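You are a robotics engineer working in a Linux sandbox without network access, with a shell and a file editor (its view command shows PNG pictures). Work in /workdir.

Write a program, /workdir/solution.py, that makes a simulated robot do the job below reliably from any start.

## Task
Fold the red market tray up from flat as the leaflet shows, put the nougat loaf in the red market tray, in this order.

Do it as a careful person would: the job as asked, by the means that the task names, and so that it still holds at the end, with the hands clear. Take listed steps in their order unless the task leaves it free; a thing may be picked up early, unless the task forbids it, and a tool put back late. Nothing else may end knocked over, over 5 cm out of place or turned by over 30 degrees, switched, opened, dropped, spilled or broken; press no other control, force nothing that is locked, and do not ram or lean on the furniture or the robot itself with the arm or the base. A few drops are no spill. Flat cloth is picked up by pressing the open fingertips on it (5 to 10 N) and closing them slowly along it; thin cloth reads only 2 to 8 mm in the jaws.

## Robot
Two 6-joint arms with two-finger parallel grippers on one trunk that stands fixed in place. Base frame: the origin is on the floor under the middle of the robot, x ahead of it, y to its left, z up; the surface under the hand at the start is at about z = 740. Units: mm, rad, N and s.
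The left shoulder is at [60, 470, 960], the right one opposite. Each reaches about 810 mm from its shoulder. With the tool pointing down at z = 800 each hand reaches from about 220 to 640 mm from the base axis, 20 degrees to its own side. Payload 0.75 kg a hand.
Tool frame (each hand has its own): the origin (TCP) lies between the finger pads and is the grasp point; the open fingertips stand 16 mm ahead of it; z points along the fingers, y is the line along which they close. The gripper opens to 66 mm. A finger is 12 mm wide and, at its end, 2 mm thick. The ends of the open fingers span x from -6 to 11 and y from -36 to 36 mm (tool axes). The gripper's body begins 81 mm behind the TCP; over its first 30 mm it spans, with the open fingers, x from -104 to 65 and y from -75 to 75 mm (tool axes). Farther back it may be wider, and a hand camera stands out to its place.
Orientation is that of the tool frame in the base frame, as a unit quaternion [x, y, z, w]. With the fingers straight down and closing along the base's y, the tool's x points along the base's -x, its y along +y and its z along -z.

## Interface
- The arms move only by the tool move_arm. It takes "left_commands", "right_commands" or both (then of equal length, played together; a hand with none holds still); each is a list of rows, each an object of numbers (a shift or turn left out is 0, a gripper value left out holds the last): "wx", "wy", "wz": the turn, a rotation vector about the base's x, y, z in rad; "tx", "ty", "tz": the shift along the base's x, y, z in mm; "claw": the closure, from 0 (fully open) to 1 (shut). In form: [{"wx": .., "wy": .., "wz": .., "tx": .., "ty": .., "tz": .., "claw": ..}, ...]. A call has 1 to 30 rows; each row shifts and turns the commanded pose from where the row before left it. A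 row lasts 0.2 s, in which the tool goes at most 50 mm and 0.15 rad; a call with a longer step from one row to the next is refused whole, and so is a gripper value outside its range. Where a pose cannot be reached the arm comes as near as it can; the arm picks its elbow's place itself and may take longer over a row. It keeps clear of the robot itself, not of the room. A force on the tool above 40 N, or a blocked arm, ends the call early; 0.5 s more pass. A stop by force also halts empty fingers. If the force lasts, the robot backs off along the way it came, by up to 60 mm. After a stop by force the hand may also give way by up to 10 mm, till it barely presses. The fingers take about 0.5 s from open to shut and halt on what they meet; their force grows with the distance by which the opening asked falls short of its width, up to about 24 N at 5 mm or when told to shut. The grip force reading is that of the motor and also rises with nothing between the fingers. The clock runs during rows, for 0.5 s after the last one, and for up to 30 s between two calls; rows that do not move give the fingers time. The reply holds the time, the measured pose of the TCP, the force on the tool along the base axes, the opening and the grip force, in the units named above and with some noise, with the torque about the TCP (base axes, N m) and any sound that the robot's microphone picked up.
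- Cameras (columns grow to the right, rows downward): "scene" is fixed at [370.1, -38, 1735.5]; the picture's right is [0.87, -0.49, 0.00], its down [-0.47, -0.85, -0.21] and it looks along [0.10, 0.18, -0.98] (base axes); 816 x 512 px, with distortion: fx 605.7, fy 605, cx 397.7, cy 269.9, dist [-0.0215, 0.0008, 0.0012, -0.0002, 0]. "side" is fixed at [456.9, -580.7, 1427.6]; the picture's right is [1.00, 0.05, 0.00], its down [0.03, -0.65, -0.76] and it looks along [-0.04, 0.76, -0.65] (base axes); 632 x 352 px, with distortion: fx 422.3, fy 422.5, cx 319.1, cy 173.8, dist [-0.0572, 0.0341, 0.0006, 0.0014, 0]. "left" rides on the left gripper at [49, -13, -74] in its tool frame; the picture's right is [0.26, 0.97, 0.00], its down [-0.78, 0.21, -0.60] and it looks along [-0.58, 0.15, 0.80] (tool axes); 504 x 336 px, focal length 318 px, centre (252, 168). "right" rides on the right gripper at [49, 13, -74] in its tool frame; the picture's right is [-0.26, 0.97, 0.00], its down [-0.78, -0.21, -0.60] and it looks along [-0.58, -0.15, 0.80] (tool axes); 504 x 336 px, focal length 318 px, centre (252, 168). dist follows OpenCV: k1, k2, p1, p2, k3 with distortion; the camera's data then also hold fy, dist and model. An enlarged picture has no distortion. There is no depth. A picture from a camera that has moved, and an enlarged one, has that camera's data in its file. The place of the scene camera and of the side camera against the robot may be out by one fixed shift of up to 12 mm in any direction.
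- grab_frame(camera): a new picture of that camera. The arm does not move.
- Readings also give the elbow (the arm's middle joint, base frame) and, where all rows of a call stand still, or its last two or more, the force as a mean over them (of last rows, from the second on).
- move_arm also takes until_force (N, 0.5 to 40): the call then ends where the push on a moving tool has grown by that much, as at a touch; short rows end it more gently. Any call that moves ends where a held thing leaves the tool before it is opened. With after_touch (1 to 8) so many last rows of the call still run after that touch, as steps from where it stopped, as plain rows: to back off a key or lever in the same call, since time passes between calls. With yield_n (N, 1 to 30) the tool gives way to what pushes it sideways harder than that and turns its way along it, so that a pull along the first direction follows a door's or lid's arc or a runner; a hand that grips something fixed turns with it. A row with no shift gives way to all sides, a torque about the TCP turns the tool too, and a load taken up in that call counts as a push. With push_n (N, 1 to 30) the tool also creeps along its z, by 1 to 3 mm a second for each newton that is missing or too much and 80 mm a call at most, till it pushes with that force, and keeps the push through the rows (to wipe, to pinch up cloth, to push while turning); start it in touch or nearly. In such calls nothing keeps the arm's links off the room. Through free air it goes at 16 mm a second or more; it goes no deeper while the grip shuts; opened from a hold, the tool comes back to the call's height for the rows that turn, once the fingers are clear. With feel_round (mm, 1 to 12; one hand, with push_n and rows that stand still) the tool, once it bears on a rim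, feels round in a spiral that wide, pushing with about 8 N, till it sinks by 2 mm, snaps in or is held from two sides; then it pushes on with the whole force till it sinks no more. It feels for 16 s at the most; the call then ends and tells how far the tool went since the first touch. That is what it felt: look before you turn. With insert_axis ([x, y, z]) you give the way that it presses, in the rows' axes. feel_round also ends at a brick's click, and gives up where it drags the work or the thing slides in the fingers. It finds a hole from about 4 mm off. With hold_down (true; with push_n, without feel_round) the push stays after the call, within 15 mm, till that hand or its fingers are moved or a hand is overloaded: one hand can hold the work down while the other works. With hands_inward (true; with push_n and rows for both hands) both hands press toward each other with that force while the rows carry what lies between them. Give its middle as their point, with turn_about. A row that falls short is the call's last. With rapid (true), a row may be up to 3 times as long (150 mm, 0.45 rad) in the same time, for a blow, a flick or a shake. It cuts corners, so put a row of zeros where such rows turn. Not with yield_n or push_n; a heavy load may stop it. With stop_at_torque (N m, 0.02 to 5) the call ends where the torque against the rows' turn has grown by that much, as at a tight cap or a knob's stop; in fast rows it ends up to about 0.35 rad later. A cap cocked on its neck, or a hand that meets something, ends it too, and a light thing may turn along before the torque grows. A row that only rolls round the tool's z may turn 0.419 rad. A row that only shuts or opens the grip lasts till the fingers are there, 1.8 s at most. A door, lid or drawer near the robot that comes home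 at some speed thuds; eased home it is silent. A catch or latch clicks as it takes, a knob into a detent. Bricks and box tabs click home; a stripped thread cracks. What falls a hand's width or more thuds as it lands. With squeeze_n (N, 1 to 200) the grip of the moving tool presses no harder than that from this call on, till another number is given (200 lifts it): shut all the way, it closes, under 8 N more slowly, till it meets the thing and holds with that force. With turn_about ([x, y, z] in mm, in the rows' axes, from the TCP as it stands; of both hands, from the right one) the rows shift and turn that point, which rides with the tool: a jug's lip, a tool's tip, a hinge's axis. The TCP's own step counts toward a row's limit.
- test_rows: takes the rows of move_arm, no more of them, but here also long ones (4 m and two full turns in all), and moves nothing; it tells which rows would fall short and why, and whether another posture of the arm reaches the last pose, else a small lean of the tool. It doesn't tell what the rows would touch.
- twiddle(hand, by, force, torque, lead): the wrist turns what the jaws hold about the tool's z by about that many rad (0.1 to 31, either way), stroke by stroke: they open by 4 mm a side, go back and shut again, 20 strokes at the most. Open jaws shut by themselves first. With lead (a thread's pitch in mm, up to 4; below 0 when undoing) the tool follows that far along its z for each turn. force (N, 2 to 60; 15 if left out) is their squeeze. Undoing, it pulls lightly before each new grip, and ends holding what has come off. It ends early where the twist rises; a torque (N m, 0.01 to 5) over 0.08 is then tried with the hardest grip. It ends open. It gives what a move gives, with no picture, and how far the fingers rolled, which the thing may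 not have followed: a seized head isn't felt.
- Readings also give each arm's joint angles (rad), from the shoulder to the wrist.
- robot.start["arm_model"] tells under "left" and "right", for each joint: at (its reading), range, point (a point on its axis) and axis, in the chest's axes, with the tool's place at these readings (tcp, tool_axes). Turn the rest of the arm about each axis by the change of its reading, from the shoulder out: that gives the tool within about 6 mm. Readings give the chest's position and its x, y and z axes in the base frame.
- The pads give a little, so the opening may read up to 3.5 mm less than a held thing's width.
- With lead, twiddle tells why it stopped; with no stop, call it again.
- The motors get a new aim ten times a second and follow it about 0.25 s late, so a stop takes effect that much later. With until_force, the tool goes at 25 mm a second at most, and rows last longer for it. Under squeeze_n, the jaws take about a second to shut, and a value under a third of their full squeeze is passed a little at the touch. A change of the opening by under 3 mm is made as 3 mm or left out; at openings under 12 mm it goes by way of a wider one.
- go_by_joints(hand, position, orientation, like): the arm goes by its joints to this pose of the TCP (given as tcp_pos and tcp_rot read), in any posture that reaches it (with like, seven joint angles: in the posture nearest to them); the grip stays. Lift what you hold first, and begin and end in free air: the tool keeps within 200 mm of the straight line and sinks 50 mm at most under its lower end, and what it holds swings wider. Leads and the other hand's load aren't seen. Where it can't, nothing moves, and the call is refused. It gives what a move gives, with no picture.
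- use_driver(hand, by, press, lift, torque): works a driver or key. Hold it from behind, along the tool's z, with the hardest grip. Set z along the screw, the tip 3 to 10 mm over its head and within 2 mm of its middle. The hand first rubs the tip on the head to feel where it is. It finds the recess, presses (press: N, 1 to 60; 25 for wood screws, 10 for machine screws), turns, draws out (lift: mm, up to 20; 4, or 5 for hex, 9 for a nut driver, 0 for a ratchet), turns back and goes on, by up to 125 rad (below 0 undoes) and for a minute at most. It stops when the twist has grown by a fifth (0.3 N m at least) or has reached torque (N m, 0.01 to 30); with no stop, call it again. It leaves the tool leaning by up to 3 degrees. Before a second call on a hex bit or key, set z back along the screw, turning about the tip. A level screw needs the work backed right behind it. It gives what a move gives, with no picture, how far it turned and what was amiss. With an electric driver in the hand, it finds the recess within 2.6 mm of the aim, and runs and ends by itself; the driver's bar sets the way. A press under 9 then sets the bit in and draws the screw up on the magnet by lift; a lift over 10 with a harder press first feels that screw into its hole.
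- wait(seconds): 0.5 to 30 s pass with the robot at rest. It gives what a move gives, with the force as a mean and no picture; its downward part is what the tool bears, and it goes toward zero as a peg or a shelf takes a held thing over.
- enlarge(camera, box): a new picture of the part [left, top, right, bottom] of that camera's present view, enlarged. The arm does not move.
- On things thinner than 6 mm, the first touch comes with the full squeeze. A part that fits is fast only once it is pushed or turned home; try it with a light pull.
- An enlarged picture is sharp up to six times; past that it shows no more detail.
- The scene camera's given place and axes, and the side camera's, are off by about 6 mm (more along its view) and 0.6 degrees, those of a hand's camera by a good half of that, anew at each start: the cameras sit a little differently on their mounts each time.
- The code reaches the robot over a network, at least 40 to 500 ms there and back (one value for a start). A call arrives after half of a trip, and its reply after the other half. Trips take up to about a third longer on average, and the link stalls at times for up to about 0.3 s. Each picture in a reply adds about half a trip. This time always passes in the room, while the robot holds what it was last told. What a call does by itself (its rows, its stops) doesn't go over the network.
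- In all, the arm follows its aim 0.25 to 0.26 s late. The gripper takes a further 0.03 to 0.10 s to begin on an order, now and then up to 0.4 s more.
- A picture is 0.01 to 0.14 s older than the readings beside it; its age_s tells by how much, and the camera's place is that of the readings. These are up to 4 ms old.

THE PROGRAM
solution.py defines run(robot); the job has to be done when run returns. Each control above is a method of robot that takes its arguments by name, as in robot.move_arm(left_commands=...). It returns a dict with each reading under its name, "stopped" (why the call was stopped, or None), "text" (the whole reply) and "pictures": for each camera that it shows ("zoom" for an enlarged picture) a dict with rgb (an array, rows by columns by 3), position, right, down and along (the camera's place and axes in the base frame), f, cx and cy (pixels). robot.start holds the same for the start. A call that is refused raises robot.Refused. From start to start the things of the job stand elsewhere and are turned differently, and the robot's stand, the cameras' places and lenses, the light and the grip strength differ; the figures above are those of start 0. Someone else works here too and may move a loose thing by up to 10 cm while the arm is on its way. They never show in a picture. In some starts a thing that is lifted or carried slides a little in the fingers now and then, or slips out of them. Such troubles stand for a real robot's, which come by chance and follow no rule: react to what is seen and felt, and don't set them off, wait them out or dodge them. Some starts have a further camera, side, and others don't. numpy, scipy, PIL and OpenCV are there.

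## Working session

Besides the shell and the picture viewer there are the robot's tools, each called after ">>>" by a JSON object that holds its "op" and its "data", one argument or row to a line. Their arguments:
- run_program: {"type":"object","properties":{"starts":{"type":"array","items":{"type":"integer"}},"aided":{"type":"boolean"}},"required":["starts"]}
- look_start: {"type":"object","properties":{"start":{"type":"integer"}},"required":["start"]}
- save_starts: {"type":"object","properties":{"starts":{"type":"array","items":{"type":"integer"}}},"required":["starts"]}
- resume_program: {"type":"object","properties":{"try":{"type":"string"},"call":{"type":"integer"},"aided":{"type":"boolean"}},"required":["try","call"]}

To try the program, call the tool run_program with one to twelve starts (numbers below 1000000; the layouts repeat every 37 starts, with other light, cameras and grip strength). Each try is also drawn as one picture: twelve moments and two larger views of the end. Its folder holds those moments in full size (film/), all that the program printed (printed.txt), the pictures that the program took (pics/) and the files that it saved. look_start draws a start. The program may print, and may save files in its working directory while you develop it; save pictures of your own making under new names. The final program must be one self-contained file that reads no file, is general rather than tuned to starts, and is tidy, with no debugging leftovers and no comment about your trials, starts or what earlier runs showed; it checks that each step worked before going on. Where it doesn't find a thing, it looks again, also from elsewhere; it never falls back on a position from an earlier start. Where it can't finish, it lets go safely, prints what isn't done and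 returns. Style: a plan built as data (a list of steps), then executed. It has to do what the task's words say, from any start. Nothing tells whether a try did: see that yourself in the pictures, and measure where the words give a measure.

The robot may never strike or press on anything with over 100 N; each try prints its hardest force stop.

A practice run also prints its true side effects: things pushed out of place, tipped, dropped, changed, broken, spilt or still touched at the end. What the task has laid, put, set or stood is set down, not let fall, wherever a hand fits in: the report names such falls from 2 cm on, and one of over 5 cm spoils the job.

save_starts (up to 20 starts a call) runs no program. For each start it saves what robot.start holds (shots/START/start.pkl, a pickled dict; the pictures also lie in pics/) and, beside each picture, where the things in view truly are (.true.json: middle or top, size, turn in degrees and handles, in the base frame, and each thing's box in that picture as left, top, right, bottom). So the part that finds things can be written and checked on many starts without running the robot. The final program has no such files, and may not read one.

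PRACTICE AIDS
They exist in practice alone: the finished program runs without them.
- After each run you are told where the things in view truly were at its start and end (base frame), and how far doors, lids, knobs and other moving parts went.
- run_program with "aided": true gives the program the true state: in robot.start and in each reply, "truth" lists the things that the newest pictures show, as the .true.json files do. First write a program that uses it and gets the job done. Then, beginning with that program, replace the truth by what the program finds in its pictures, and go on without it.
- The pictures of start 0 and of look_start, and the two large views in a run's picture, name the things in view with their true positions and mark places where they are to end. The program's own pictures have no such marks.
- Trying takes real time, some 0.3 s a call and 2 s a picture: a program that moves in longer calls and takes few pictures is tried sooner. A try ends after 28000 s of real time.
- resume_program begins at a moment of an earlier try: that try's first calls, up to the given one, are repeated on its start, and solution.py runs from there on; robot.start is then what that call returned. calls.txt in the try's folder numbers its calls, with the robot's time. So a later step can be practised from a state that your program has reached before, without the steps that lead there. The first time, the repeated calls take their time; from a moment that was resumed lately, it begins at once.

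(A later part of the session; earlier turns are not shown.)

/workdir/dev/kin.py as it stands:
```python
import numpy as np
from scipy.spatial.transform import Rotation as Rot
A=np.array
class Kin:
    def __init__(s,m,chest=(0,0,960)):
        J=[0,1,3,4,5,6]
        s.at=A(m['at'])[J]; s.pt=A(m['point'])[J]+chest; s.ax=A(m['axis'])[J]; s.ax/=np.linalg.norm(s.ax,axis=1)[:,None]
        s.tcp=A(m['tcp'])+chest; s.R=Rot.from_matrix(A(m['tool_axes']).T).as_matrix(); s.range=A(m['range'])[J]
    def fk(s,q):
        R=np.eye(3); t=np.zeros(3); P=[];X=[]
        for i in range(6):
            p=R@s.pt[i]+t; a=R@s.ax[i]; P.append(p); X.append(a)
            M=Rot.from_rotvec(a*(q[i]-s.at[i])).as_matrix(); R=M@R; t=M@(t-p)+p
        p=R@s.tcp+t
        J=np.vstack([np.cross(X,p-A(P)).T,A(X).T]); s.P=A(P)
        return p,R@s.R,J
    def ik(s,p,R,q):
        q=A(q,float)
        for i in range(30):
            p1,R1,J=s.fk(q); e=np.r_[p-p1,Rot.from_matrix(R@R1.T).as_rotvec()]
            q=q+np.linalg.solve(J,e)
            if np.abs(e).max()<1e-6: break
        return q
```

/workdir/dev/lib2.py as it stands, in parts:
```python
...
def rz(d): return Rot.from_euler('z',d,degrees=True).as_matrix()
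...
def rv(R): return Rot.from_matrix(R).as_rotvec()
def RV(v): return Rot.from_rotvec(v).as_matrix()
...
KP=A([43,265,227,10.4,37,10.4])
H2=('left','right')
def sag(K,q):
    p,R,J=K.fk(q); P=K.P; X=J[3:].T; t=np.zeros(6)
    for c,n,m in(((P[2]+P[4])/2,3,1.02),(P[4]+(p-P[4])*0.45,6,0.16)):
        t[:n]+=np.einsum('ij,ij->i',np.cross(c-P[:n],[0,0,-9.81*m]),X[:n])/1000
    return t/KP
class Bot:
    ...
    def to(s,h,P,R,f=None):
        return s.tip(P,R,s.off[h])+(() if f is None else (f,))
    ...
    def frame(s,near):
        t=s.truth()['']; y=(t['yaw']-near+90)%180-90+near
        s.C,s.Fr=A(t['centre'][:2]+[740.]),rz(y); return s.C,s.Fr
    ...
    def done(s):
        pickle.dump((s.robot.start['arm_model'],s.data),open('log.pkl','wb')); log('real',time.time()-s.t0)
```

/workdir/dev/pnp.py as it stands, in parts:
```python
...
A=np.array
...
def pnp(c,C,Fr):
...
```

```bash
cd /workdir && cat > dev/an2.py <<'E'
import pickle,sys
exec(open('dev/pnp.py').read()); exec(open('dev/kin.py').read())
import os; os.chdir('/tmp'); exec(open('/workdir/dev/lib2.py').read()); os.chdir('/workdir')
np.set_printoptions(precision=2,suppress=True,linewidth=200)
from scipy.optimize import least_squares
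for run in sys.argv[1:]:
  m,D=pickle.load(open(f'runs/{run}/pnp.pkl','rb'))
  for h in H2:
    K=Kin(m[h]); E=[d for d in D if d[0]==h]
    for mode in('off','off+mount','off+mount+flex','off+mount+lash'):
        def res(x,raw=False):
            out=[]
            for _,q,p,R,c,pos,Rc,cov,C,Fr in E:
                q=K.ik(p,R,q); g=sag(K,q)*KP
                dq=np.radians(x[:6])
                if 'flex' in mode: dq=dq+np.radians(x[15:21])*g/A([1,4,3,.3,.3,.1])
                if 'lash' in mode: dq=dq+np.radians(x[15:21])*np.tanh(g/.02)
                p1,R1,J=K.fk(q+dq); R0=A([c['right'],c['down'],c['along']]).T; mp=R.T@(c['position']-p); mR=R.T@R0
                if 'mount' in mode: mp=mp+x[6:9]; mR=RV(np.radians(x[9:12]))@mR
                T=rz(x[14]); cp=T@(p1+R1@mp-C)+C+[x[12],x[13],0]; cR=T@R1@mR
                e=np.r_[cp-pos,200*rv(cR@Rc.T)]
                out.append(np.r_[cp-pos+np.cross(e[3:]/200,p-c['position']),np.degrees(e[3:]/200)] if raw else np.linalg.cholesky(np.linalg.inv(cov/4+np.eye(6)*.2**2)).T@e)
            if raw: return A(out)
            return np.r_[np.concatenate(out),x[:6]/3,x[6:9]/4,x[9:12]/.5,x[12:15]/.3,x[15:]/1]
        s=least_squares(res,np.zeros(21)); x=s.x
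        print(run,h,mode,'chi %.2f'%np.sqrt(np.mean(s.fun**2)),'dq',x[:6],'mount',x[6:12],'ex',x[15:],'rms',res(x,True).std(0))
E
python3 dev/an2.py 016_start1 016_start9
```

```text
016_start1 left off chi 3.75 dq [-1.56  0.81 -0.71  1.95  2.26  2.24] mount [ 0. -0. -0. -0.  0. -0.] ex [0. 0. 0. 0. 0. 0.] rms [2.16 1.62 1.16 0.15 0.21 0.07]
016_start1 left off+mount chi 1.48 dq [-1.44  0.27 -0.75  1.87  2.63  1.85] mount [-0.23  3.31  6.24  0.15 -0.25  0.09] ex [0. 0. 0. 0. 0. 0.] rms [0.54 0.57 0.52 0.09 0.12 0.07]
016_start1 left off+mount+flex chi 1.20 dq [-1.44  0.48  0.22  1.9   2.69  1.92] mount [-0.45  3.04  5.24  0.1  -0.24  0.08] ex [ 0.    0.09 -2.18 -0.99 -0.34 -0.01] rms [0.53 0.4  0.5  0.1  0.14 0.05]
016_start1 left off+mount+lash chi 1.43 dq [-1.44  0.34 -0.75  1.85  2.61  1.91] mount [-0.26  3.15  5.7   0.15 -0.24  0.09] ex [-0.    0.04 -0.08 -0.09  0.02 -0.03] rms [0.6  0.48 0.55 0.1  0.11 0.05]
016_start1 right off chi 3.74 dq [-0.53 -0.23  0.08  1.58  0.22 -2.93] mount [ 0. -0.  0.  0.  0. -0.] ex [0. 0. 0. 0. 0. 0.] rms [2.1  1.07 1.54 0.27 0.39 0.09]
016_start1 right off+mount chi 0.69 dq [-0.56 -0.02 -0.12  1.5   0.36 -1.75] mount [-2.43  3.95  0.15  0.21 -0.35 -0.12] ex [0. 0. 0. 0. 0. 0.] rms [0.26 0.33 0.5  0.07 0.11 0.07]
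016_start1 right off+mount+flex chi 0.67 dq [-0.56 -0.08 -0.25  1.49  0.35 -1.71] mount [-2.42  4.01  0.03  0.21 -0.33 -0.12] ex [-0.    0.07  0.2  -0.2   0.16  0.  ] rms [0.25 0.32 0.46 0.07 0.1  0.08]
016_start1 right off+mount+lash chi 0.68 dq [-0.56 -0.01 -0.13  1.5   0.35 -1.73] mount [-2.45  3.98  0.1   0.21 -0.33 -0.12] ex [ 0.   -0.   -0.01 -0.02  0.01  0.01] rms [0.26 0.32 0.49 0.07 0.11 0.07]
016_start9 left off chi 5.59 dq [ 0.03 -1.51  0.86 -0.25  0.14 -0.04] mount [ 0.  0.  0.  0. -0. -0.] ex [0. 0. 0. 0. 0. 0.] rms [2.87 3.59 1.46 0.27 0.45 0.14]
016_start9 left off+mount chi 1.22 dq [ 0.01 -0.11  0.25 -0.53  0.2   0.89] mount [ 2.81 -5.35 -9.62 -0.13 -0.15 -0.01] ex [0. 0. 0. 0. 0. 0.] rms [0.57 0.51 0.52 0.09 0.12 0.08]
016_start9 left off+mount+flex chi 1.00 dq [ 0.01  0.04  0.75 -0.51  0.24  0.9 ] mount [ 2.6  -5.24 -9.76 -0.14 -0.14  0.02] ex [-0.   -0.02 -1.26 -0.61 -0.12  0.  ] rms [0.48 0.47 0.45 0.1  0.16 0.08]
016_start9 left off+mount+lash chi 1.12 dq [ 0.01 -0.05  0.16 -0.52  0.2   0.9 ] mount [ 2.75 -5.38 -9.75 -0.12 -0.13 -0.02] ex [ 0.   -0.01  0.02 -0.09  0.05  0.01] rms [0.53 0.48 0.54 0.09 0.15 0.07]
016_start9 right off chi 3.82 dq [ 0.69 -0.54  0.36 -0.78 -1.06  1.49] mount [ 0. -0. -0. -0. -0.  0.] ex [0. 0. 0. 0. 0. 0.] rms [1.76 1.63 1.06 0.29 0.18 0.1 ]
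016_start9 right off+mount chi 0.68 dq [ 0.38 -0.1   0.06 -0.04 -1.22  0.46] mount [ 4.3  -0.69 -3.43  0.43  0.04  0.03] ex [0. 0. 0. 0. 0. 0.] rms [0.31 0.47 0.52 0.05 0.11 0.06]
016_start9 right off+mount+flex chi 0.65 dq [ 0.38 -0.35  0.33 -0.02 -1.19  0.42] mount [ 4.28 -0.79 -2.99  0.45  0.03  0.03] ex [-0.    0.13 -0.3   0.35 -0.29 -0.01] rms [0.31 0.46 0.52 0.06 0.12 0.06]
016_start9 right off+mount+lash chi 0.66 dq [ 0.38 -0.13  0.09 -0.02 -1.18  0.42] mount [ 4.3  -0.76 -3.25  0.44  0.03  0.03] ex [ 0.   -0.01  0.01  0.03 -0.05 -0.04] rms [0.31 0.46 0.52 0.06 0.12 0.06]
```

```bash
cd /workdir
mkdir -p src && python3 - <<'E'
import pickle
s=pickle.load(open('/workdir/shots/1/start.pkl','rb'))
print([k for k in s]); print(s['chest position'] if 'chest position' in s else None); print(s['arm_model']['left']['range'],s['arm_model']['right']['range'])
print({k:v for k,v in s['pictures']['scene'].items() if k!='rgb'})
import numpy as np
for k in range(0,37,6):
    s=pickle.load(open(f'/workdir/shots/{k}/start.pkl','rb')); print(s['chest position'],s['chest axes'][0],s['arm_model']['left']['point'][1],s['left_tcp_pos'],s['right_tcp_pos'],s['left_tcp_rot'],s['right_tcp_rot'])
E
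```

```text
['stopped', 'text', 'time', 'left_tcp_pos', 'left_tcp_rot', 'left_ft_force', 'left_moment', 'left_grip_width', 'left_gripper_force', 'left_joint angles', 'left_elbow', 'right_tcp_pos', 'right_tcp_rot', 'right_ft_force', 'right_moment', 'right_grip_width', 'right_gripper_force', 'right_joint angles', 'right_elbow', 'chest position', 'chest axes', 'pictures', 'arm_model']
[0.0, 0.1, 959.8]
[[-3.05433, 3.05433], [-1.81514, 1.22173], [0.0, 0.0], [0.03491, 3.10669], [-3.05433, 3.05433], [-1.8326, 2.19911], [-3.05433, 3.05433]] [[-3.05433, 3.05433], [-1.81514, 1.22173], [0.0, 0.0], [0.03491, 3.10669], [-3.05433, 3.05433], [-1.8326, 2.19911], [-3.05433, 3.05433]]
{'position': array([ 290.8, -235.5, 1670.8]), 'right': array([ 0.588 , -0.8089,  0.    ]), 'down': array([-0.796 , -0.5786, -0.1779]), 'along': array([ 0.1439,  0.1046, -0.984 ]), 'f': 523.5, 'cx': 397.7, 'cy': 269.9, 'fy': 522.9, 'dist': array([-0.0215,  0.0008,  0.0012, -0.0002,  0.    ]), 'model': 'radial', 'age_s': 0.028}
[0.1, 0.0, 960.0] [1.0, -0.0004, 0.0] [60.0, 470.0, 0.0] [344.7, 299.5, 1015.1] [348.6, -49.2, 976.3] [0.002, 1.0, 0.003, -0.005] [-0.001, 1.0, -0.008, -0.005]
[0.1, -0.0, 960.0] [1.0, -0.0004, 0.0] [60.0, 470.0, 0.0] [344.7, 71.0, 969.9] [369.2, -193.7, 986.0] [0.003, 1.0, 0.006, -0.005] [-0.001, 1.0, -0.005, -0.006]
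[-0.0, -0.1, 960.1] [1.0, 0.0, 0.0] [60.0, 470.0, 0.0] [407.8, 260.2, 978.0] [275.5, -84.9, 1055.7] [0.001, 1.0, 0.004, -0.007] [-0.003, 1.0, -0.007, -0.004]
[-0.0, 0.1, 960.0] [1.0, -0.0004, 0.0] [60.0, 470.0, 0.0] [363.0, 205.3, 1046.1] [388.2, -149.0, 945.3] [0.002, 1.0, 0.004, -0.007] [-0.003, 1.0, -0.006, -0.006]
[0.1, -0.1, 960.1] [1.0, -0.0004, 0.0] [60.0, 470.0, 0.0] [279.9, 70.5, 1046.8] [375.6, -181.7, 1015.8] [0.003, 1.0, 0.007, -0.004] [-0.001, 1.0, -0.005, -0.005]
[0.0, 0.0, 960.0] [1.0, 0.0, 0.0] [60.0, 470.0, 0.0] [358.0, 261.0, 1028.3] [280.9, -66.2, 1064.0] [0.002, 1.0, 0.004, -0.005] [-0.003, 1.0, -0.006, -0.004]
[-0.2, 0.0, 960.1] [1.0, 0.0, 0.0] [60.0, 470.0, 0.0] [422.4, 284.5, 980.7] [281.1, -64.5, 1065.4] [0.001, 1.0, 0.004, -0.007] [-0.003, 1.0, -0.007, -0.004]
```

```bash
cd /workdir && grep -h STOP runs/*/log.txt runs/*/printed.txt | sort | uniq -c | sort -rn | cut -c1-420 | head -5
cat > src/a_core.py <<'E'
"""Fold the red market tray up from flat and put the nougat loaf into it.

Lengths are in mm, forces in N and angles in degrees (joint angles in rad).
A pose is a 4 x 4 matrix.
"""
from collections import namedtuple

import cv2
import numpy as np
from scipy.ndimage import map_coordinates
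from scipy.optimize import least_squares
from scipy.spatial.transform import Rotation

TABLE = 740.0
HANDS = ("left", "right")


class Failed(Exception):
    """A step could not be done."""


# ---------------------------------------------------------------- poses

def vec(*values):
    return np.array(values, float)


def shift(x=0.0, y=0.0, z=0.0):
    pose = np.eye(4)
    pose[:3, 3] = x, y, z
    return pose


def turn(rotvec):
    pose = np.eye(4)
    pose[:3, :3] = cv2.Rodrigues(np.array(rotvec, float))[0]
    return pose


def rot_x(degrees):
    return turn([np.radians(degrees), 0, 0])


def rot_y(degrees):
    return turn([0, np.radians(degrees), 0])


def rot_z(degrees):
    return turn([0, 0, np.radians(degrees)])


def inverse(pose):
    return np.linalg.inv(pose)


def carry(pose, points):
    return np.asarray(points, float) @ pose[:3, :3].T + pose[:3, 3]


def difference(to, start):
    """Shift and rotation vector, in base axes, that lead from one pose to another."""
    rotvec = Rotation.from_matrix(to[:3, :3] @ start[:3, :3].T).as_rotvec()
    return np.r_[to[:3, 3] - start[:3, 3], rotvec]


def displaced(pose, step):
    """The pose after a shift and a turn about its own origin, both in base axes."""
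    moved = turn(step[3:]) @ pose
    moved[:3, 3] = pose[:3, 3] + step[:3]
    return moved


def wrap(degrees, period=360):
    return (degrees + period / 2) % period - period / 2


DOWN = np.diag([-1.0, 1.0, -1.0, 1.0])      # fingers straight down, closing along y
TIP = vec(0, 0, 16)                         # between the fingertips, in the tool frame
OPEN = 66.0


# ---------------------------------------------------------------- arms

# A waypoint: the pose of the working point of the tool, the force that it is to exert
# there (base axes) and the opening of the jaws.
Way = namedtuple("Way", "pose force opening", defaults=(None, None))


class Arm:
    """Kinematics of one arm, with the give and the friction of its joints."""

    JOINTS = [0, 1, 3, 4, 5, 6]
    STIFFNESS = vec(43, 265, 227, 10.4, 37, 10.4)               # N m / rad
    DEAD_BAND = vec(1.9, 12.4, 6.8, 3.8, 2.9, 3.2) / 1000       # rad

    def __init__(self, name, start):
        model = start["arm_model"][name]
        chest = np.round(start["chest position"])
        self.name = name
        self.side = 1 if name == "left" else -1
        self.home = np.array(model["at"])[self.JOINTS]
        self.limits = np.array(model["range"])[self.JOINTS]
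        self.points = np.array(model["point"])[self.JOINTS] + chest
        self.axes = np.array(model["axis"], float)[self.JOINTS]
        self.axes /= np.linalg.norm(self.axes, axis=1)[:, None]
        self.home_tool = shift(*(model["tcp"] + chest)) @ turn(
            Rotation.from_matrix(np.transpose(model["tool_axes"])).as_rotvec())
        self.zero = np.zeros(6)         # what the joint readings are off by
        self.slack = np.zeros(6)        # the side of its dead band that each joint is on
        self.trim = np.zeros(6)         # what the tool was off by after the latest free moves
        self.read(start)
        self.mount = inverse(self.reading) @ camera_pose(start["pictures"][name])
        self.command = shift(*self.reading[:3, 3] + vec(0, 0, 7)) @ DOWN
        self.aim = self.tool

    def read(self, reply):
        rotvec = Rotation.from_quat(reply[self.name + "_tcp_rot"]).as_rotvec()
        self.reading = shift(*reply[self.name + "_tcp_pos"]) @ turn(rotvec)
        self.angles = self.solve(self.reading, np.array(reply[self.name + "_joint angles"])[self.JOINTS])
        self.force = np.array(reply[self.name + "_ft_force"])
        self.moment = np.array(reply[self.name + "_moment"])
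        self.opening = reply[self.name + "_grip_width"]

    @property
    def tool(self):
        """Where the tool truly is."""
        return self.forward(self.angles + self.zero)[0]

    def forward(self, angles):
        """The tool's pose, and a point on and the direction of each joint's axis."""
        pose, points, axes = np.eye(4), [], []
        for point, axis, angle in zip(self.points, self.axes, angles - self.home):
            points.append(carry(pose, point))
            axes.append(pose[:3, :3] @ axis)
            pose = pose @ shift(*point) @ turn(axis * angle) @ shift(*-point)
        return pose @ self.home_tool, np.array(points), np.array(axes)

    def solve(self, pose, angles):
        for _ in range(40):
            tool, points, axes = self.forward(angles)
            error = difference(pose, tool)
            if np.abs(error[:3]).max() < 0.01 and np.abs(error[3:]).max() < 5e-5:
                break
            jacobian = np.c_[np.cross(axes, tool[:3, 3] - points), axes].T
            step = np.linalg.lstsq(jacobian, error, rcond=None)[0]
            angles = angles + step * min(1, 0.3 / np.abs(step).max())
        return angles

    def stretch(self, tool):
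        """Distance of the wrist from the shoulder; the arm is straight at about 600."""
        return np.linalg.norm(carry(tool, [0, 0, -200]) - self.points[1])

    def command_for(self, angles, force, point):
        """The pose to command so that the joints rest at these angles and exert the force."""
        tool, points, axes = self.forward(angles)
        loads = [((points[2] + points[4]) / 2, vec(0, 0, 10.0), 3),
                 (points[4] + 0.45 * (tool[:3, 3] - points[4]), vec(0, 0, 1.57), 6)]
        if force is not None:
            loads.append((carry(tool, point), force, 6))
        torque = np.zeros(6)
        for place, load, n in loads:
            torque[:n] += np.sum(np.cross(place - points[:n], load) * axes[:n], axis=1) / 1000
        aim = angles - self.zero + self.DEAD_BAND * self.slack + torque / self.STIFFNESS
        return displaced(self.forward(aim)[0], -self.trim)

    def plan(self, ways, point, step):
        """Commanded poses and openings, row by row, that take the working point along the ways."""
        angles = self.solve(self.aim, self.angles + self.zero)
        here, rows = self.aim @ shift(*point), []
        for way in ways:
            whole = difference(way.pose, here)
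            count = int(np.ceil(max(np.linalg.norm(whole[:3]) / step, np.linalg.norm(whole[3:]) / 0.11, 1)))
            for i in range(1, count + 1):
                self.aim = displaced(here, whole * i / count) @ shift(*-point)
                before, angles = angles, self.solve(self.aim, angles)
                self.slack = np.clip(self.slack + (angles - before) / 0.001, -1, 1)
                if way.force is not None and way.force[2] < 0:
                    self.slack[1] = 1
                rows.append((self.command_for(angles, way.force, point), way.opening))
            here = way.pose
        return rows

    def row(self, command, opening):
        step = difference(command, self.command)
        step[:3] *= min(1, 49 / (np.linalg.norm(step[:3]) + 1e-9))
        step[3:] *= min(1, 0.149 / (np.linalg.norm(step[3:]) + 1e-9))
        self.command = displaced(self.command, step)
        row = dict(zip(("tx", "ty", "tz", "wx", "wy", "wz"), map(float, step)))
        if opening is not None:
            row["claw"] = float(np.clip(1 - opening / OPEN, 0, 1))
        return row


class Rig:
    """Both arms and the cameras."""

    def __init__(self, robot):
        self.robot = robot
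        self.arms = {name: Arm(name, robot.start) for name in HANDS}
        self.left, self.right = self.arms.values()
        self.scene_error = np.zeros(6)
        self.reply = robot.start

    def take(self, reply):
        self.reply = reply
        for arm in self.arms.values():
            arm.read(reply)
        return reply

    def move(self, paths, point=TIP, step=30, rest=0, free=False, **options):
        """Lead the arms along their ways. A free move touches nothing and refines the trim."""
        rows = {}
        for arm, ways in paths.items():
            if free:
                arm.aim = arm.tool
            rows[arm] = arm.plan(ways, np.asarray(point, float), step)
        count = max(map(len, rows.values())) + rest + free
        for first in range(0, count, 30):
            commands = {arm.name + "_commands": [arm.row(*planned[min(i, len(planned) - 1)])
                                                 for i in range(first, min(count, first + 30))]
                        for arm, planned in rows.items()}
            if self.take(self.robot.move_arm(**commands, **options))["stopped"]:
                for arm in paths:
                    arm.command, arm.aim, arm.trim = arm.reading, arm.tool, np.zeros(6)
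                return False
        if free:
            for arm in paths:
                arm.trim += 0.7 * difference(arm.tool, arm.aim)
        return True

    def hand_view(self, arm):
        picture = self.take(self.robot.grab_frame(camera=arm.name))["pictures"][arm.name]
        return View(picture, arm.tool @ arm.mount)

    def scene_view(self, centre=None, radius=None):
        """The whole scene without distortion, or the part of it round a place."""
        camera = self.robot.start["pictures"]["scene"]
        height, width = camera["rgb"].shape[:2]
        box = [0, 0, width, height]
        if centre is not None:
            x, y, z = carry(inverse(camera_pose(camera)), centre)
            half = min(radius * camera["f"] / z, height / 2) * vec(width / height, 1)
            middle = np.clip(vec(camera["cx"], camera["cy"]) + camera["f"] * vec(x, y) / z,
                             half, vec(width, height) - half)
            box = [int(v) for v in (*(middle - half), *(middle + half))]
        picture = self.take(self.robot.enlarge(camera="scene", box=box))["pictures"]["zoom"]
        return View(picture, displaced(camera_pose(picture), self.scene_error))

E
cat > src/b_vision.py <<'E'

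# ---------------------------------------------------------------- pictures

def camera_pose(picture):
    axes = np.transpose([picture["right"], picture["down"], picture["along"]])
    return shift(*picture["position"]) @ turn(Rotation.from_matrix(axes).as_rotvec())


class View:
    """A picture without distortion, its camera, and what is card and what is table in it."""

    def __init__(self, picture, pose):
        self.pose = pose
        self.focal = picture["f"]
        self.centre = vec(picture["cx"], picture["cy"]) - 0.5
        self.rgb = picture["rgb"].astype(np.float32)
        red, green, blue = np.moveaxis(self.rgb, 2, 0)
        self.redness = red - (green + blue) / 2
        self.card = self.redness > 0.35 * red + 8
        self.light = green / np.percentile(green[~self.card], 80)

    def project(self, points, pose=None):
        local = carry(inverse(self.pose if pose is None else pose), points)
        return self.centre + self.focal * local[..., :2] / np.maximum(local[..., 2:], 1)

    def sample(self, image, pixels):
        return map_coordinates(image, [pixels[..., 1], pixels[..., 0]], order=1, cval=np.nan)


# ---------------------------------------------------------------- the tray

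# The tray's frame lies on the table under the middle of the floor, x along the tray.
CARD = 2.0                          # thickness
HALF_LENGTH, HALF_WIDTH = 90.5, 52.0
HEIGHT = 47.0
EAR_CREASE, TOP_CREASE, INNER_CREASE, FLAP_END = 88.5, 137.5, 142.0, 188.1

Panel = namedtuple("Panel", "parent crease outward corners")


def blank_panels():
    """The panels of the flat blank. Ends are numbered by the sign of x, sides by that of y."""
    def mirrored(half):
        return [(x, y) for x, y in half] + [(x, -y) for x, y in reversed(half)]

    panels = {"floor": Panel(None, None, None, np.array(mirrored([(-90.5, 52), (90.5, 52)])))}
    for side in (1, -1):
        corners = np.array([(-88.7, 52), (88.7, 52), (88.7, 99.1), (-88.7, 99.1)]) * (1, side)
        panels["wall", side] = Panel("floor", vec(0, side * HALF_WIDTH, 1), vec(0, side, 0), corners)
        for end in (1, -1):
            corners = np.array([(88.5, 54), (133.4, 54), (136.4, 57), (136.4, 81.5), (111, 96), (88.5, 97.5)])
            panels["ear", end, side] = Panel(("wall", side), vec(end * EAR_CREASE, 0, 1), vec(end, 0, 0),
                                             corners * (end, side))
    for end in (1, -1):
        parent = "floor"
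        for name, half in (("outer", [(HALF_LENGTH, 53), (138.5, 53)]),
                           ("top", [(TOP_CREASE, 50), (INNER_CREASE, 49.8)]),
                           ("inner", [(INNER_CREASE, 49.8), (FLAP_END, 46.8)])):
            panels[name, end] = Panel(parent, vec(end * half[0][0], 0, 1), vec(end, 0, 0),
                                      np.array(mirrored(half)) * (end, 1))
            parent = name, end
    return panels


def rim_samples(corners, spacing=4.0):
    """Points along the edges of a panel, on its two faces, and the direction of the edge."""
    points, directions = [], []
    for a, b in zip(corners, np.roll(corners, -1, axis=0)):
        length = np.linalg.norm(b - a)
        for t in np.arange(3, length - 2, spacing) / length:
            x, y = a + (b - a) * t
            if not (abs(x) > FLAP_END - 0.1 and 15 < abs(y) < 40):      # the tabs stand out here
                points.append([(x, y, 0.1), (x, y, CARD - 0.1)])
                directions.append((*(b - a) / length, 0))
    return np.array(points), np.array(directions)


PANELS = blank_panels()
CREASES = [name for name in PANELS if name != "floor"]
RIMS = {name: rim_samples(panel.corners) for name, panel in PANELS.items()}


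class Tray:
    """Where the tray is and how far each crease is folded: x, y, yaw and the crease angles."""

    def __init__(self, values):
        self.values = np.array(values, float)

    def __getitem__(self, crease):
        return self.values[3 + CREASES.index(crease)]

    def __setitem__(self, crease, angle):
        self.values[3 + CREASES.index(crease)] = angle

    @property
    def pose(self):
        x, y, yaw = self.values[:3]
        return shift(x, y, TABLE) @ rot_z(yaw)

    def placed(self):
        """For each panel, the pose that takes its points from the flat blank to the base frame."""
        poses = {"floor": self.pose}
        for name, angle in zip(CREASES, self.values[3:]):
            parent, crease, outward, _ = PANELS[name]
            fold = turn(vec(outward[1], -outward[0], 0) * np.radians(angle))
            poses[name] = poses[parent] @ shift(*crease) @ fold @ shift(*-crease)
        return poses

    def rim(self):
        poses = self.placed()
        return (np.concatenate([carry(poses[name], RIMS[name][0]) for name in PANELS]),
                np.concatenate([RIMS[name][1] @ poses[name][:3, :3].T for name in PANELS]))

    def silhouette(self, project, shape):
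        mask = np.zeros(shape, np.uint8)
        for name, pose in self.placed().items():
            corners = [(x, y, z) for x, y in PANELS[name].corners for z in (0, CARD)]
            pixels = np.clip(project(carry(pose, corners)), -4000, 4000)
            cv2.fillConvexPoly(mask, cv2.convexHull(np.int32(pixels * 8)), 1, shift=3)
        return mask


def match_outline(view, pose, tray, reach):
    """Pair points on the tray's outline with the card's edge, looked for within reach pixels."""
    points, directions = tray.rim()
    pixels = view.project(points, pose)
    along = view.project(points[:, 0] + directions, pose) - pixels[:, 0]
    normals = along[:, ::-1] * (1, -1) / (np.linalg.norm(along, axis=1)[:, None] + 1e-9)
    mask = tray.silhouette(lambda p: view.project(p, pose), view.card.shape).astype(np.float32)
    middle, half = pixels.mean(axis=1), np.abs(np.sum((pixels[:, 1] - pixels[:, 0]) * normals, axis=1)) / 2
    ahead, behind = (view.sample(mask, middle + normals * sign * (half + 3)[:, None]) for sign in (1, -1))
    normals *= np.where(ahead < 0.1, 1, -1)[:, None]
    index = np.flatnonzero((ahead < 0.1) & (behind > 0.9) | (behind < 0.1) & (ahead > 0.9))
    normals = normals[index]
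    face = np.argmax(np.sum(pixels[index] * normals[:, None], axis=2), axis=1)
    pixels = pixels[index, face]

    steps = np.arange(-reach - 4, reach + 7)
    lines = pixels[:, None] + normals[:, None] * steps[:, None]
    redness, light = view.sample(view.redness, lines), view.sample(view.light, lines)
    card = view.sample(view.card.astype(np.float32), lines)
    i = np.arange(3, len(steps) - 6)
    level = (redness[:, i - 3] + redness[:, i + 4]) / 2
    edge = ((redness[:, i] >= level) & (redness[:, i + 1] < level) & (card[:, i - 3] > 0.9)
            & (redness[:, i + 4] < 0.35 * redness[:, i - 3]) & (light[:, i + 5] > 0.55))
    offsets = np.where(edge, steps[i] + (redness[:, i] - level) / (redness[:, i] - redness[:, i + 1] + 1e-6), 1e3)
    offsets = offsets[np.arange(len(index)), np.abs(offsets).argmin(axis=1)]
    found = np.abs(offsets) <= reach
    return index[found], face[found], normals[found], (pixels + normals * offsets[:, None])[found]


Fit = namedtuple("Fit", "tray camera covariance count")


def fit_outline(views, tray, doubt, camera_doubt=(0, 0), reaches=(20, 12, 8, 5, 3, 3)):
    """Fit the tray's values, and a step of the camera, to the card's edges in the views.

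    The doubts are the standard deviations of the first guess; 0 keeps a value as it is."""
    doubt = np.r_[doubt, np.repeat(camera_doubt, 3)]
    free = np.flatnonzero(doubt)

    def unpack(x):
        change = np.zeros(len(doubt))
        change[free] = x * doubt[free]
        return Tray(tray.values + change[:-6]), change[-6:]

    def misses(x):
        model, step = unpack(x)
        points = model.rim()[0]
        return np.concatenate([np.sum((view.project(points[index, face], displaced(view.pose, step)) - edge) * normals, 1)
                               for view, (index, face, normals, edge) in zip(views, pairs)])

    x = np.zeros(len(free))
    for reach in reaches:
        model, step = unpack(x)
        pairs = [match_outline(view, displaced(view.pose, step), model, reach) for view in views]
        scale, miss = max(0.5, reach / 6), misses(x)
        jacobian = np.transpose([(misses(x + 1e-3 * unit) - miss) / 1e-3 for unit in np.eye(len(x))])
        for _ in range(4):
            weight = 0.25 / (scale ** 2 + miss ** 2)
            information = jacobian.T @ (jacobian * weight[:, None]) + np.eye(len(x))
            change = -np.linalg.solve(information, jacobian.T @ (weight * miss) + x)
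            x, miss = x + change, miss + jacobian @ change
    covariance = np.zeros((len(doubt), len(doubt)))
    covariance[np.ix_(free, free)] = np.linalg.inv(information) * np.outer(doubt[free], doubt[free])
    return Fit(*unpack(x), covariance, int(np.sum(np.abs(miss) < 1)))


def search_tray(view, tray, yaws, cell=4.0):
    """The place and yaw at which the tray, folded as it is, covers the red in the view best."""
    xs, ys = np.arange(50, 850, cell), np.arange(-500, 650, cell)
    grid = np.stack([*np.meshgrid(xs, ys, indexing="ij"), np.full((len(xs), len(ys)), TABLE)], axis=2)
    evidence = np.where(view.card, 1, -1.0 * (view.light > 0.55)).astype(np.float32)
    evidence = np.nan_to_num(view.sample(evidence, view.project(grid)))
    eye, half = view.pose[:3, 3], int(210 / cell)

    def shadow(points):
        """Where points appear on the table, in cells from the corner of the template."""
        on_table = eye + (points - eye) * (TABLE - eye[2]) / (points[:, 2:] - eye[2])
        return (on_table[:, :2] - tray.values[:2])[:, ::-1] / cell + half

    best = []
    for yaw in yaws:
        template = Tray([*tray.values[:2], yaw, *tray.values[3:]]).silhouette(shadow, (2 * half + 1,) * 2)
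        score = cv2.filter2D(evidence, -1, template / np.float32(template.sum()), borderType=cv2.BORDER_CONSTANT)
        i, j = np.unravel_index(score.argmax(), score.shape)
        best.append((score[i, j], xs[i], ys[j], yaw))
    score, *place = max(best)
    return Tray([*place, *tray.values[3:]]), score


def doubts(place=0.0, yaw=0.0, creases=0.0, **_):
    return np.r_[place, place, yaw, np.broadcast_to(creases, len(CREASES))]


# ---------------------------------------------------------------- calibration

Sight = namedtuple("Sight", "arm angles camera weight")


def sight_of(arm, view, blank):
    """The pose of a hand's camera against the flat blank, or None where too little of it shows."""
    fit = fit_outline([view], blank, doubts(), (15, 0.07), (60, 45, 30, 20, 12, 8, 5, 3, 3))
    if fit.count < 50:
        return None
    floor = np.diag(vec(0.2, 0.2, 0.2, 0.001, 0.001, 0.001) ** 2)
    weight = np.linalg.cholesky(np.linalg.inv(fit.covariance[-6:, -6:] / 4 + floor)).T
    return Sight(arm, arm.angles, inverse(blank.pose) @ displaced(view.pose, fit.camera), weight @ np.kron(np.eye(2), blank.pose[:3, :3]))


def calibrate(arms, mounts, groups):
    """Fit joint zeros, camera mounts and the blank's place to groups of (blank, sights of it)."""
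    doubt = np.r_[np.tile(np.r_[np.radians(vec(1, 1, 1, 2, 2, 2)), 5, 5, 5, [0.007] * 3], len(arms)),
                  np.tile([15, 15, 2], len(groups))]

    def unpack(x):
        x = x * doubt
        hands = {arm: (x[12 * i:12 * i + 6], displaced(mounts[arm], x[12 * i + 6:12 * i + 12]))
                 for i, arm in enumerate(arms)}
        return hands, [blank.values[:3] + change for (blank, _), change in zip(groups, x[12 * len(arms):].reshape(-1, 3))]

    def misses(x):
        hands, places = unpack(x)
        found = [x]
        for (_, sights), place in zip(groups, places):
            to_blank = inverse(Tray(place).pose)
            for arm, angles, camera, weight in sights:
                zero, mount = hands[arm]
                found.append(weight @ difference(to_blank @ arm.forward(angles + zero)[0] @ mount, camera))
        return np.concatenate(found)

    result = least_squares(misses, np.zeros(len(doubt)), loss="soft_l1", f_scale=2.5, max_nfev=15)
    hands, places = unpack(result.x)
    for arm in arms:
        arm.zero, arm.mount = hands[arm]
        arm.aim = arm.tool
    return places, np.sqrt(np.mean(result.fun[len(doubt):] ** 2))

E
cat > dev/t1.py <<'E'
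import pickle,json,time
exec(open('src/a_core.py').read()+open('src/b_vision.py').read())
np.set_printoptions(precision=2,suppress=True,linewidth=200)
for k in range(0,37):
    s=pickle.load(open(f'shots/{k}/start.pkl','rb')); c=s['pictures']['scene']; v=View(c,camera_pose(c))
    T=json.load(open(f'shots/{k}/pics/000_scene.true.json')); T=T if isinstance(T,list) else T.get('things',T); t=[t for t in T if t['name']=='red market tray'][0]
    t0=time.time(); tr,sc=search_tray(v,Tray([400,100]+[0]*13),np.arange(0,180,4)); f=fit_outline([v],tr,doubts(10,4),reaches=(8,5,3,3))
    print(k,'%.2f'%sc,f.count,(f.tray.values[:2]-t['centre'][:2]).round(),'%.1f'%wrap(f.tray.values[2]-t['yaw'],180),end=' | ')
print(time.time()-t0)
for run,k in(('016_start1',1),('016_start9',9)):
    s=pickle.load(open(f'shots/{k}/start.pkl','rb')); arms={h:Arm(h,s) for h in HANDS}; mounts={a:a.mount for a in arms.values()}
    m,z,out=pickle.load(open(f'runs/{run}/views.pkl','rb')); v=View(z,camera_pose(z))
    tr,sc=search_tray(v,Tray([400,100]+[0]*13),np.arange(0,180,4)); blank=fit_outline([v],tr,doubts(10,4)).tray; S=[]; t0=time.time()
    for h,r,c in out:
        a=arms[h]; a.read(r); S.append(sight_of(a,View(c,a.tool@a.mount),blank))
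    print(time.time()-t0,blank.values[:3],[s is not None for s in S].count(False))
    for sel in(S,S[0:5]+S[14:19],S[5:10]+S[19:24],S[10:14]+S[24:]):
        t0=time.time(); pl,chi=calibrate(list(arms.values()),mounts,[(blank,[s for s in sel if s])])
        print(pl,'%.2f %.1fs'%(chi,time.time()-t0),*[(np.degrees(a.zero),(a.mount-mounts[a])[:3,3]) for a in arms.values()])
E
python3 dev/t1.py 2>&1 | sed 's/array//g'
```

```text
      1 STOP stopped in row 3 (left hand): the force on the tool changed by as much as was asked; the commanded pose now lies on the row's line, as far along as the tool got
      1 STOP stopped in row 2 (right hand): the force on the tool changed by as much as was asked; the commanded pose now lies on the row's line, as far along as the tool got
      1 STOP stopped in row 1 (right hand): the force on the tool passed its limit at 40 N (the readings are from after the stop); the commanded pose is now the measured one
0 0.86 211 [13.  4.] -0.2 | 1 0.83 166 [-1. 13.] 0.2 | 2 0.77 193 [-8. 20.] 0.7 | 3 0.89 199 [ 0. -5.] 0.0 | 4 0.80 219 [-7. -3.] 0.1 | 5 0.89 171 [ 8. 15.] -0.1 | 6 0.82 63 [3. 2.] -0.1 | 7 0.83 201 [-22.   1.] -0.1 | 8 0.87 219 [ 4. -8.] 0.9 | 9 0.89 209 [  7. -10.] -0.1 | 10 0.87 140 [ 3. 11.] 0.3 | 11 0.92 190 [1. 1.] -0.0 | 12 0.79 160 [ 3. -1.] 0.0 | 13 0.88 218 [ 5. -2.] 0.6 | 14 0.83 156 [14.  4.] -0.2 | 15 0.83 176 [6. 8.] -0.5 | 16 0.80 181 [2. 5.] -0.1 | 17 0.80 164 [-1. -6.] -0.4 | 18 0.77 137 [-5.  4.] 0.5 | 19 0.88 220 [  3. -21.] 0.6 | 20 0.84 107 [-16.  -4.] -0.2 | 21 0.93 184 [-8.  8.] -0.3 | 22 0.79 180 [17. -1.] 0.6 | 23 0.89 206 [14. -4.] -0.7 | 24 0.92 158 [-15.  -6.] -0.1 | 25 0.93 207 [12. 12.] 0.3 | 26 0.81 100 [14. -7.] -0.3 | 27 0.84 170 [-1. -1.] -0.2 | 28 0.91 122 [-1.  4.] 0.7 | 29 0.77 155 [ 5. -5.] -0.1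 | 30 0.78 187 [2. 2.] -0.1 | 31 0.90 218 [5. 9.] -0.8 | 32 0.91 106 [8. 3.] 0.2 | 33 0.79 143 [-7. -1.] -0.3 | 34 0.84 220 [-8.  3.] 0.3 | 35 0.91 220 [4. 6.] 0.7 | 36 0.84 188 [ 7. -2.] -0.8 | 0.5275557041168213
6.602689981460571 [420.63  22.67  99.95] 0
[([418.69,  11.39, 100.61])] 0.98 9.6s (([-1.23, -0.  ,  0.01,  2.  ,  2.46,  1.55]), ([-1.21,  2.62,  4.36])) (([-0.04, -0.05, -0.05,  1.51,  0.37, -1.94]), ([-2.23,  3.78,  0.  ]))
[([418.51,   9.49, 100.49])] 0.81 3.0s (([-1.07,  0.27, -0.34,  1.99,  2.56,  1.6 ]), ([-1.23,  2.48,  3.85])) (([-0.12, -0.41,  0.46,  1.51,  0.19, -1.89]), ([-2.15,  3.51,  0.43]))
[([418.36,  12.68, 100.66])] 0.84 3.6s (([-1.28,  0.  ,  0.06,  2.11,  2.48,  1.47]), ([-0.43,  3.06,  4.03])) (([ 0.04,  0.11, -0.32,  1.5 ,  0.47, -1.89]), ([-2.04,  3.61,  0.26]))
[([418.68,  11.47, 100.54])] 0.65 2.5s (([-1.22, -0.12,  0.14,  2.01,  2.37,  1.52]), ([-1.43,  3.17,  4.54])) (([-0.09,  0.03, -0.15,  1.56,  0.47, -1.93]), ([-2.17,  4.25, -0.09]))
6.626950025558472 [436.55  91.96  64.88] 0
[([429.84, 104.8 ,  65.38])] 0.89 7.8s (([-0.31, -0.34,  0.69, -0.49,  0.01,  1.03]), ([ 2.18, -8.08, -9.9 ])) (([ 0.51,  0.17, -0.36, -0.13, -1.09,  0.41]), ([ 3.99, -0.31, -3.77]))
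[([429.78, 104.58,  65.35])] 0.62 3.7s (([-0.31, -0.26,  0.66, -0.44, -0.03,  0.99]), ([  1.87,  -7.86, -10.5 ])) (([ 0.5 ,  0.03, -0.12, -0.12, -1.25,  0.41]), ([ 4.06, -0.09, -3.58]))
[([429.78, 104.41,  65.47])] 0.78 3.1s (([-0.31, -0.41,  0.66, -0.45,  0.05,  1.05]), ([ 2.28, -8.23, -9.14])) (([ 0.54,  0.17, -0.44, -0.21, -0.88,  0.41]), ([ 4.08, -0.99, -3.52]))
[([430.12, 106.07,  65.47])] 0.72 2.6s (([-0.36, -0.51,  0.96, -0.59, -0.07,  1.14]), ([ 2.3 , -8.1 , -9.43])) (([ 0.47,  0.59, -0.89, -0.1 , -1.02,  0.25]), ([ 4.34, -0.03, -4.92]))
```

```bash
cd /workdir && cat > dev/t2.py <<'E'
import pickle,json,time
from PIL import Image
exec(open('src/a_core.py').read()+open('src/b_vision.py').read())
np.set_printoptions(precision=2,suppress=True,linewidth=200)
rows=[]
for run,k,ms in(('016_start1',1,((-1.21,2.62,4.36),(-2.23,3.78,0))),('016_start9',9,((2.18,-8.08,-9.9),(3.99,-.31,-3.77)))):
    s=pickle.load(open(f'shots/{k}/start.pkl','rb')); arms={h:Arm(h,s) for h in HANDS}
    m,z,out=pickle.load(open(f'runs/{run}/views.pkl','rb')); ims=[]
    for (h,a),dm in zip(arms.items(),ms):
        M=[]
        for hh,r,c in out:
            if hh==h: a.read(r); M.append((inverse(a.reading)@camera_pose(c))[:3,3]); w=a.opening
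        print(h,a.mount[:3,3],np.mean(M,0),np.std(M,0),w)
        im=np.max([c['rgb'].max(2) for hh,r,c in out if hh==h],0); v=View(s['pictures'][h],shift(*dm)@a.mount)
        for sy in(-1,1):
            P=[(x,sy*y,zz) for x in(-6,6) for y in(33,35) for zz in(16,)]; px=v.project(P); c0=px.mean(0).astype(int)
            cr=cv2.resize(im[c0[1]-30:c0[1]+30,c0[0]-30:c0[0]+30],None,fx=6,fy=6,interpolation=cv2.INTER_CUBIC); cr=np.dstack([cr]*3)
            for p,col in zip(px,((255,0,0),(255,255,0),(0,255,0),(0,255,255))): cv2.circle(cr,tuple(((p-c0+30+.5)*6).astype(int).tolist()),3,col,-1)
            ims.append(cr)
    rows.append(np.hstack(ims))
Image.fromarray(np.vstack(rows)).save('dev/a.png')
E
python3 dev/t2.py
```

```text
left [ 50.71 -12.37 -73.37] [ 49.63 -13.99 -73.83] [1.11 1.03 0.43] 65.9
right [ 48.44  12.85 -73.65] [ 48.74  12.53 -73.8 ] [0.23 0.15 0.11] 65.9
left [ 48.65 -10.32 -72.01] [ 49.   -12.82 -72.07] [0.47 1.42 0.43] 65.9
right [ 48.71  12.9  -73.77] [ 48.95  12.64 -73.89] [0.22 0.33 0.14] 65.9
```

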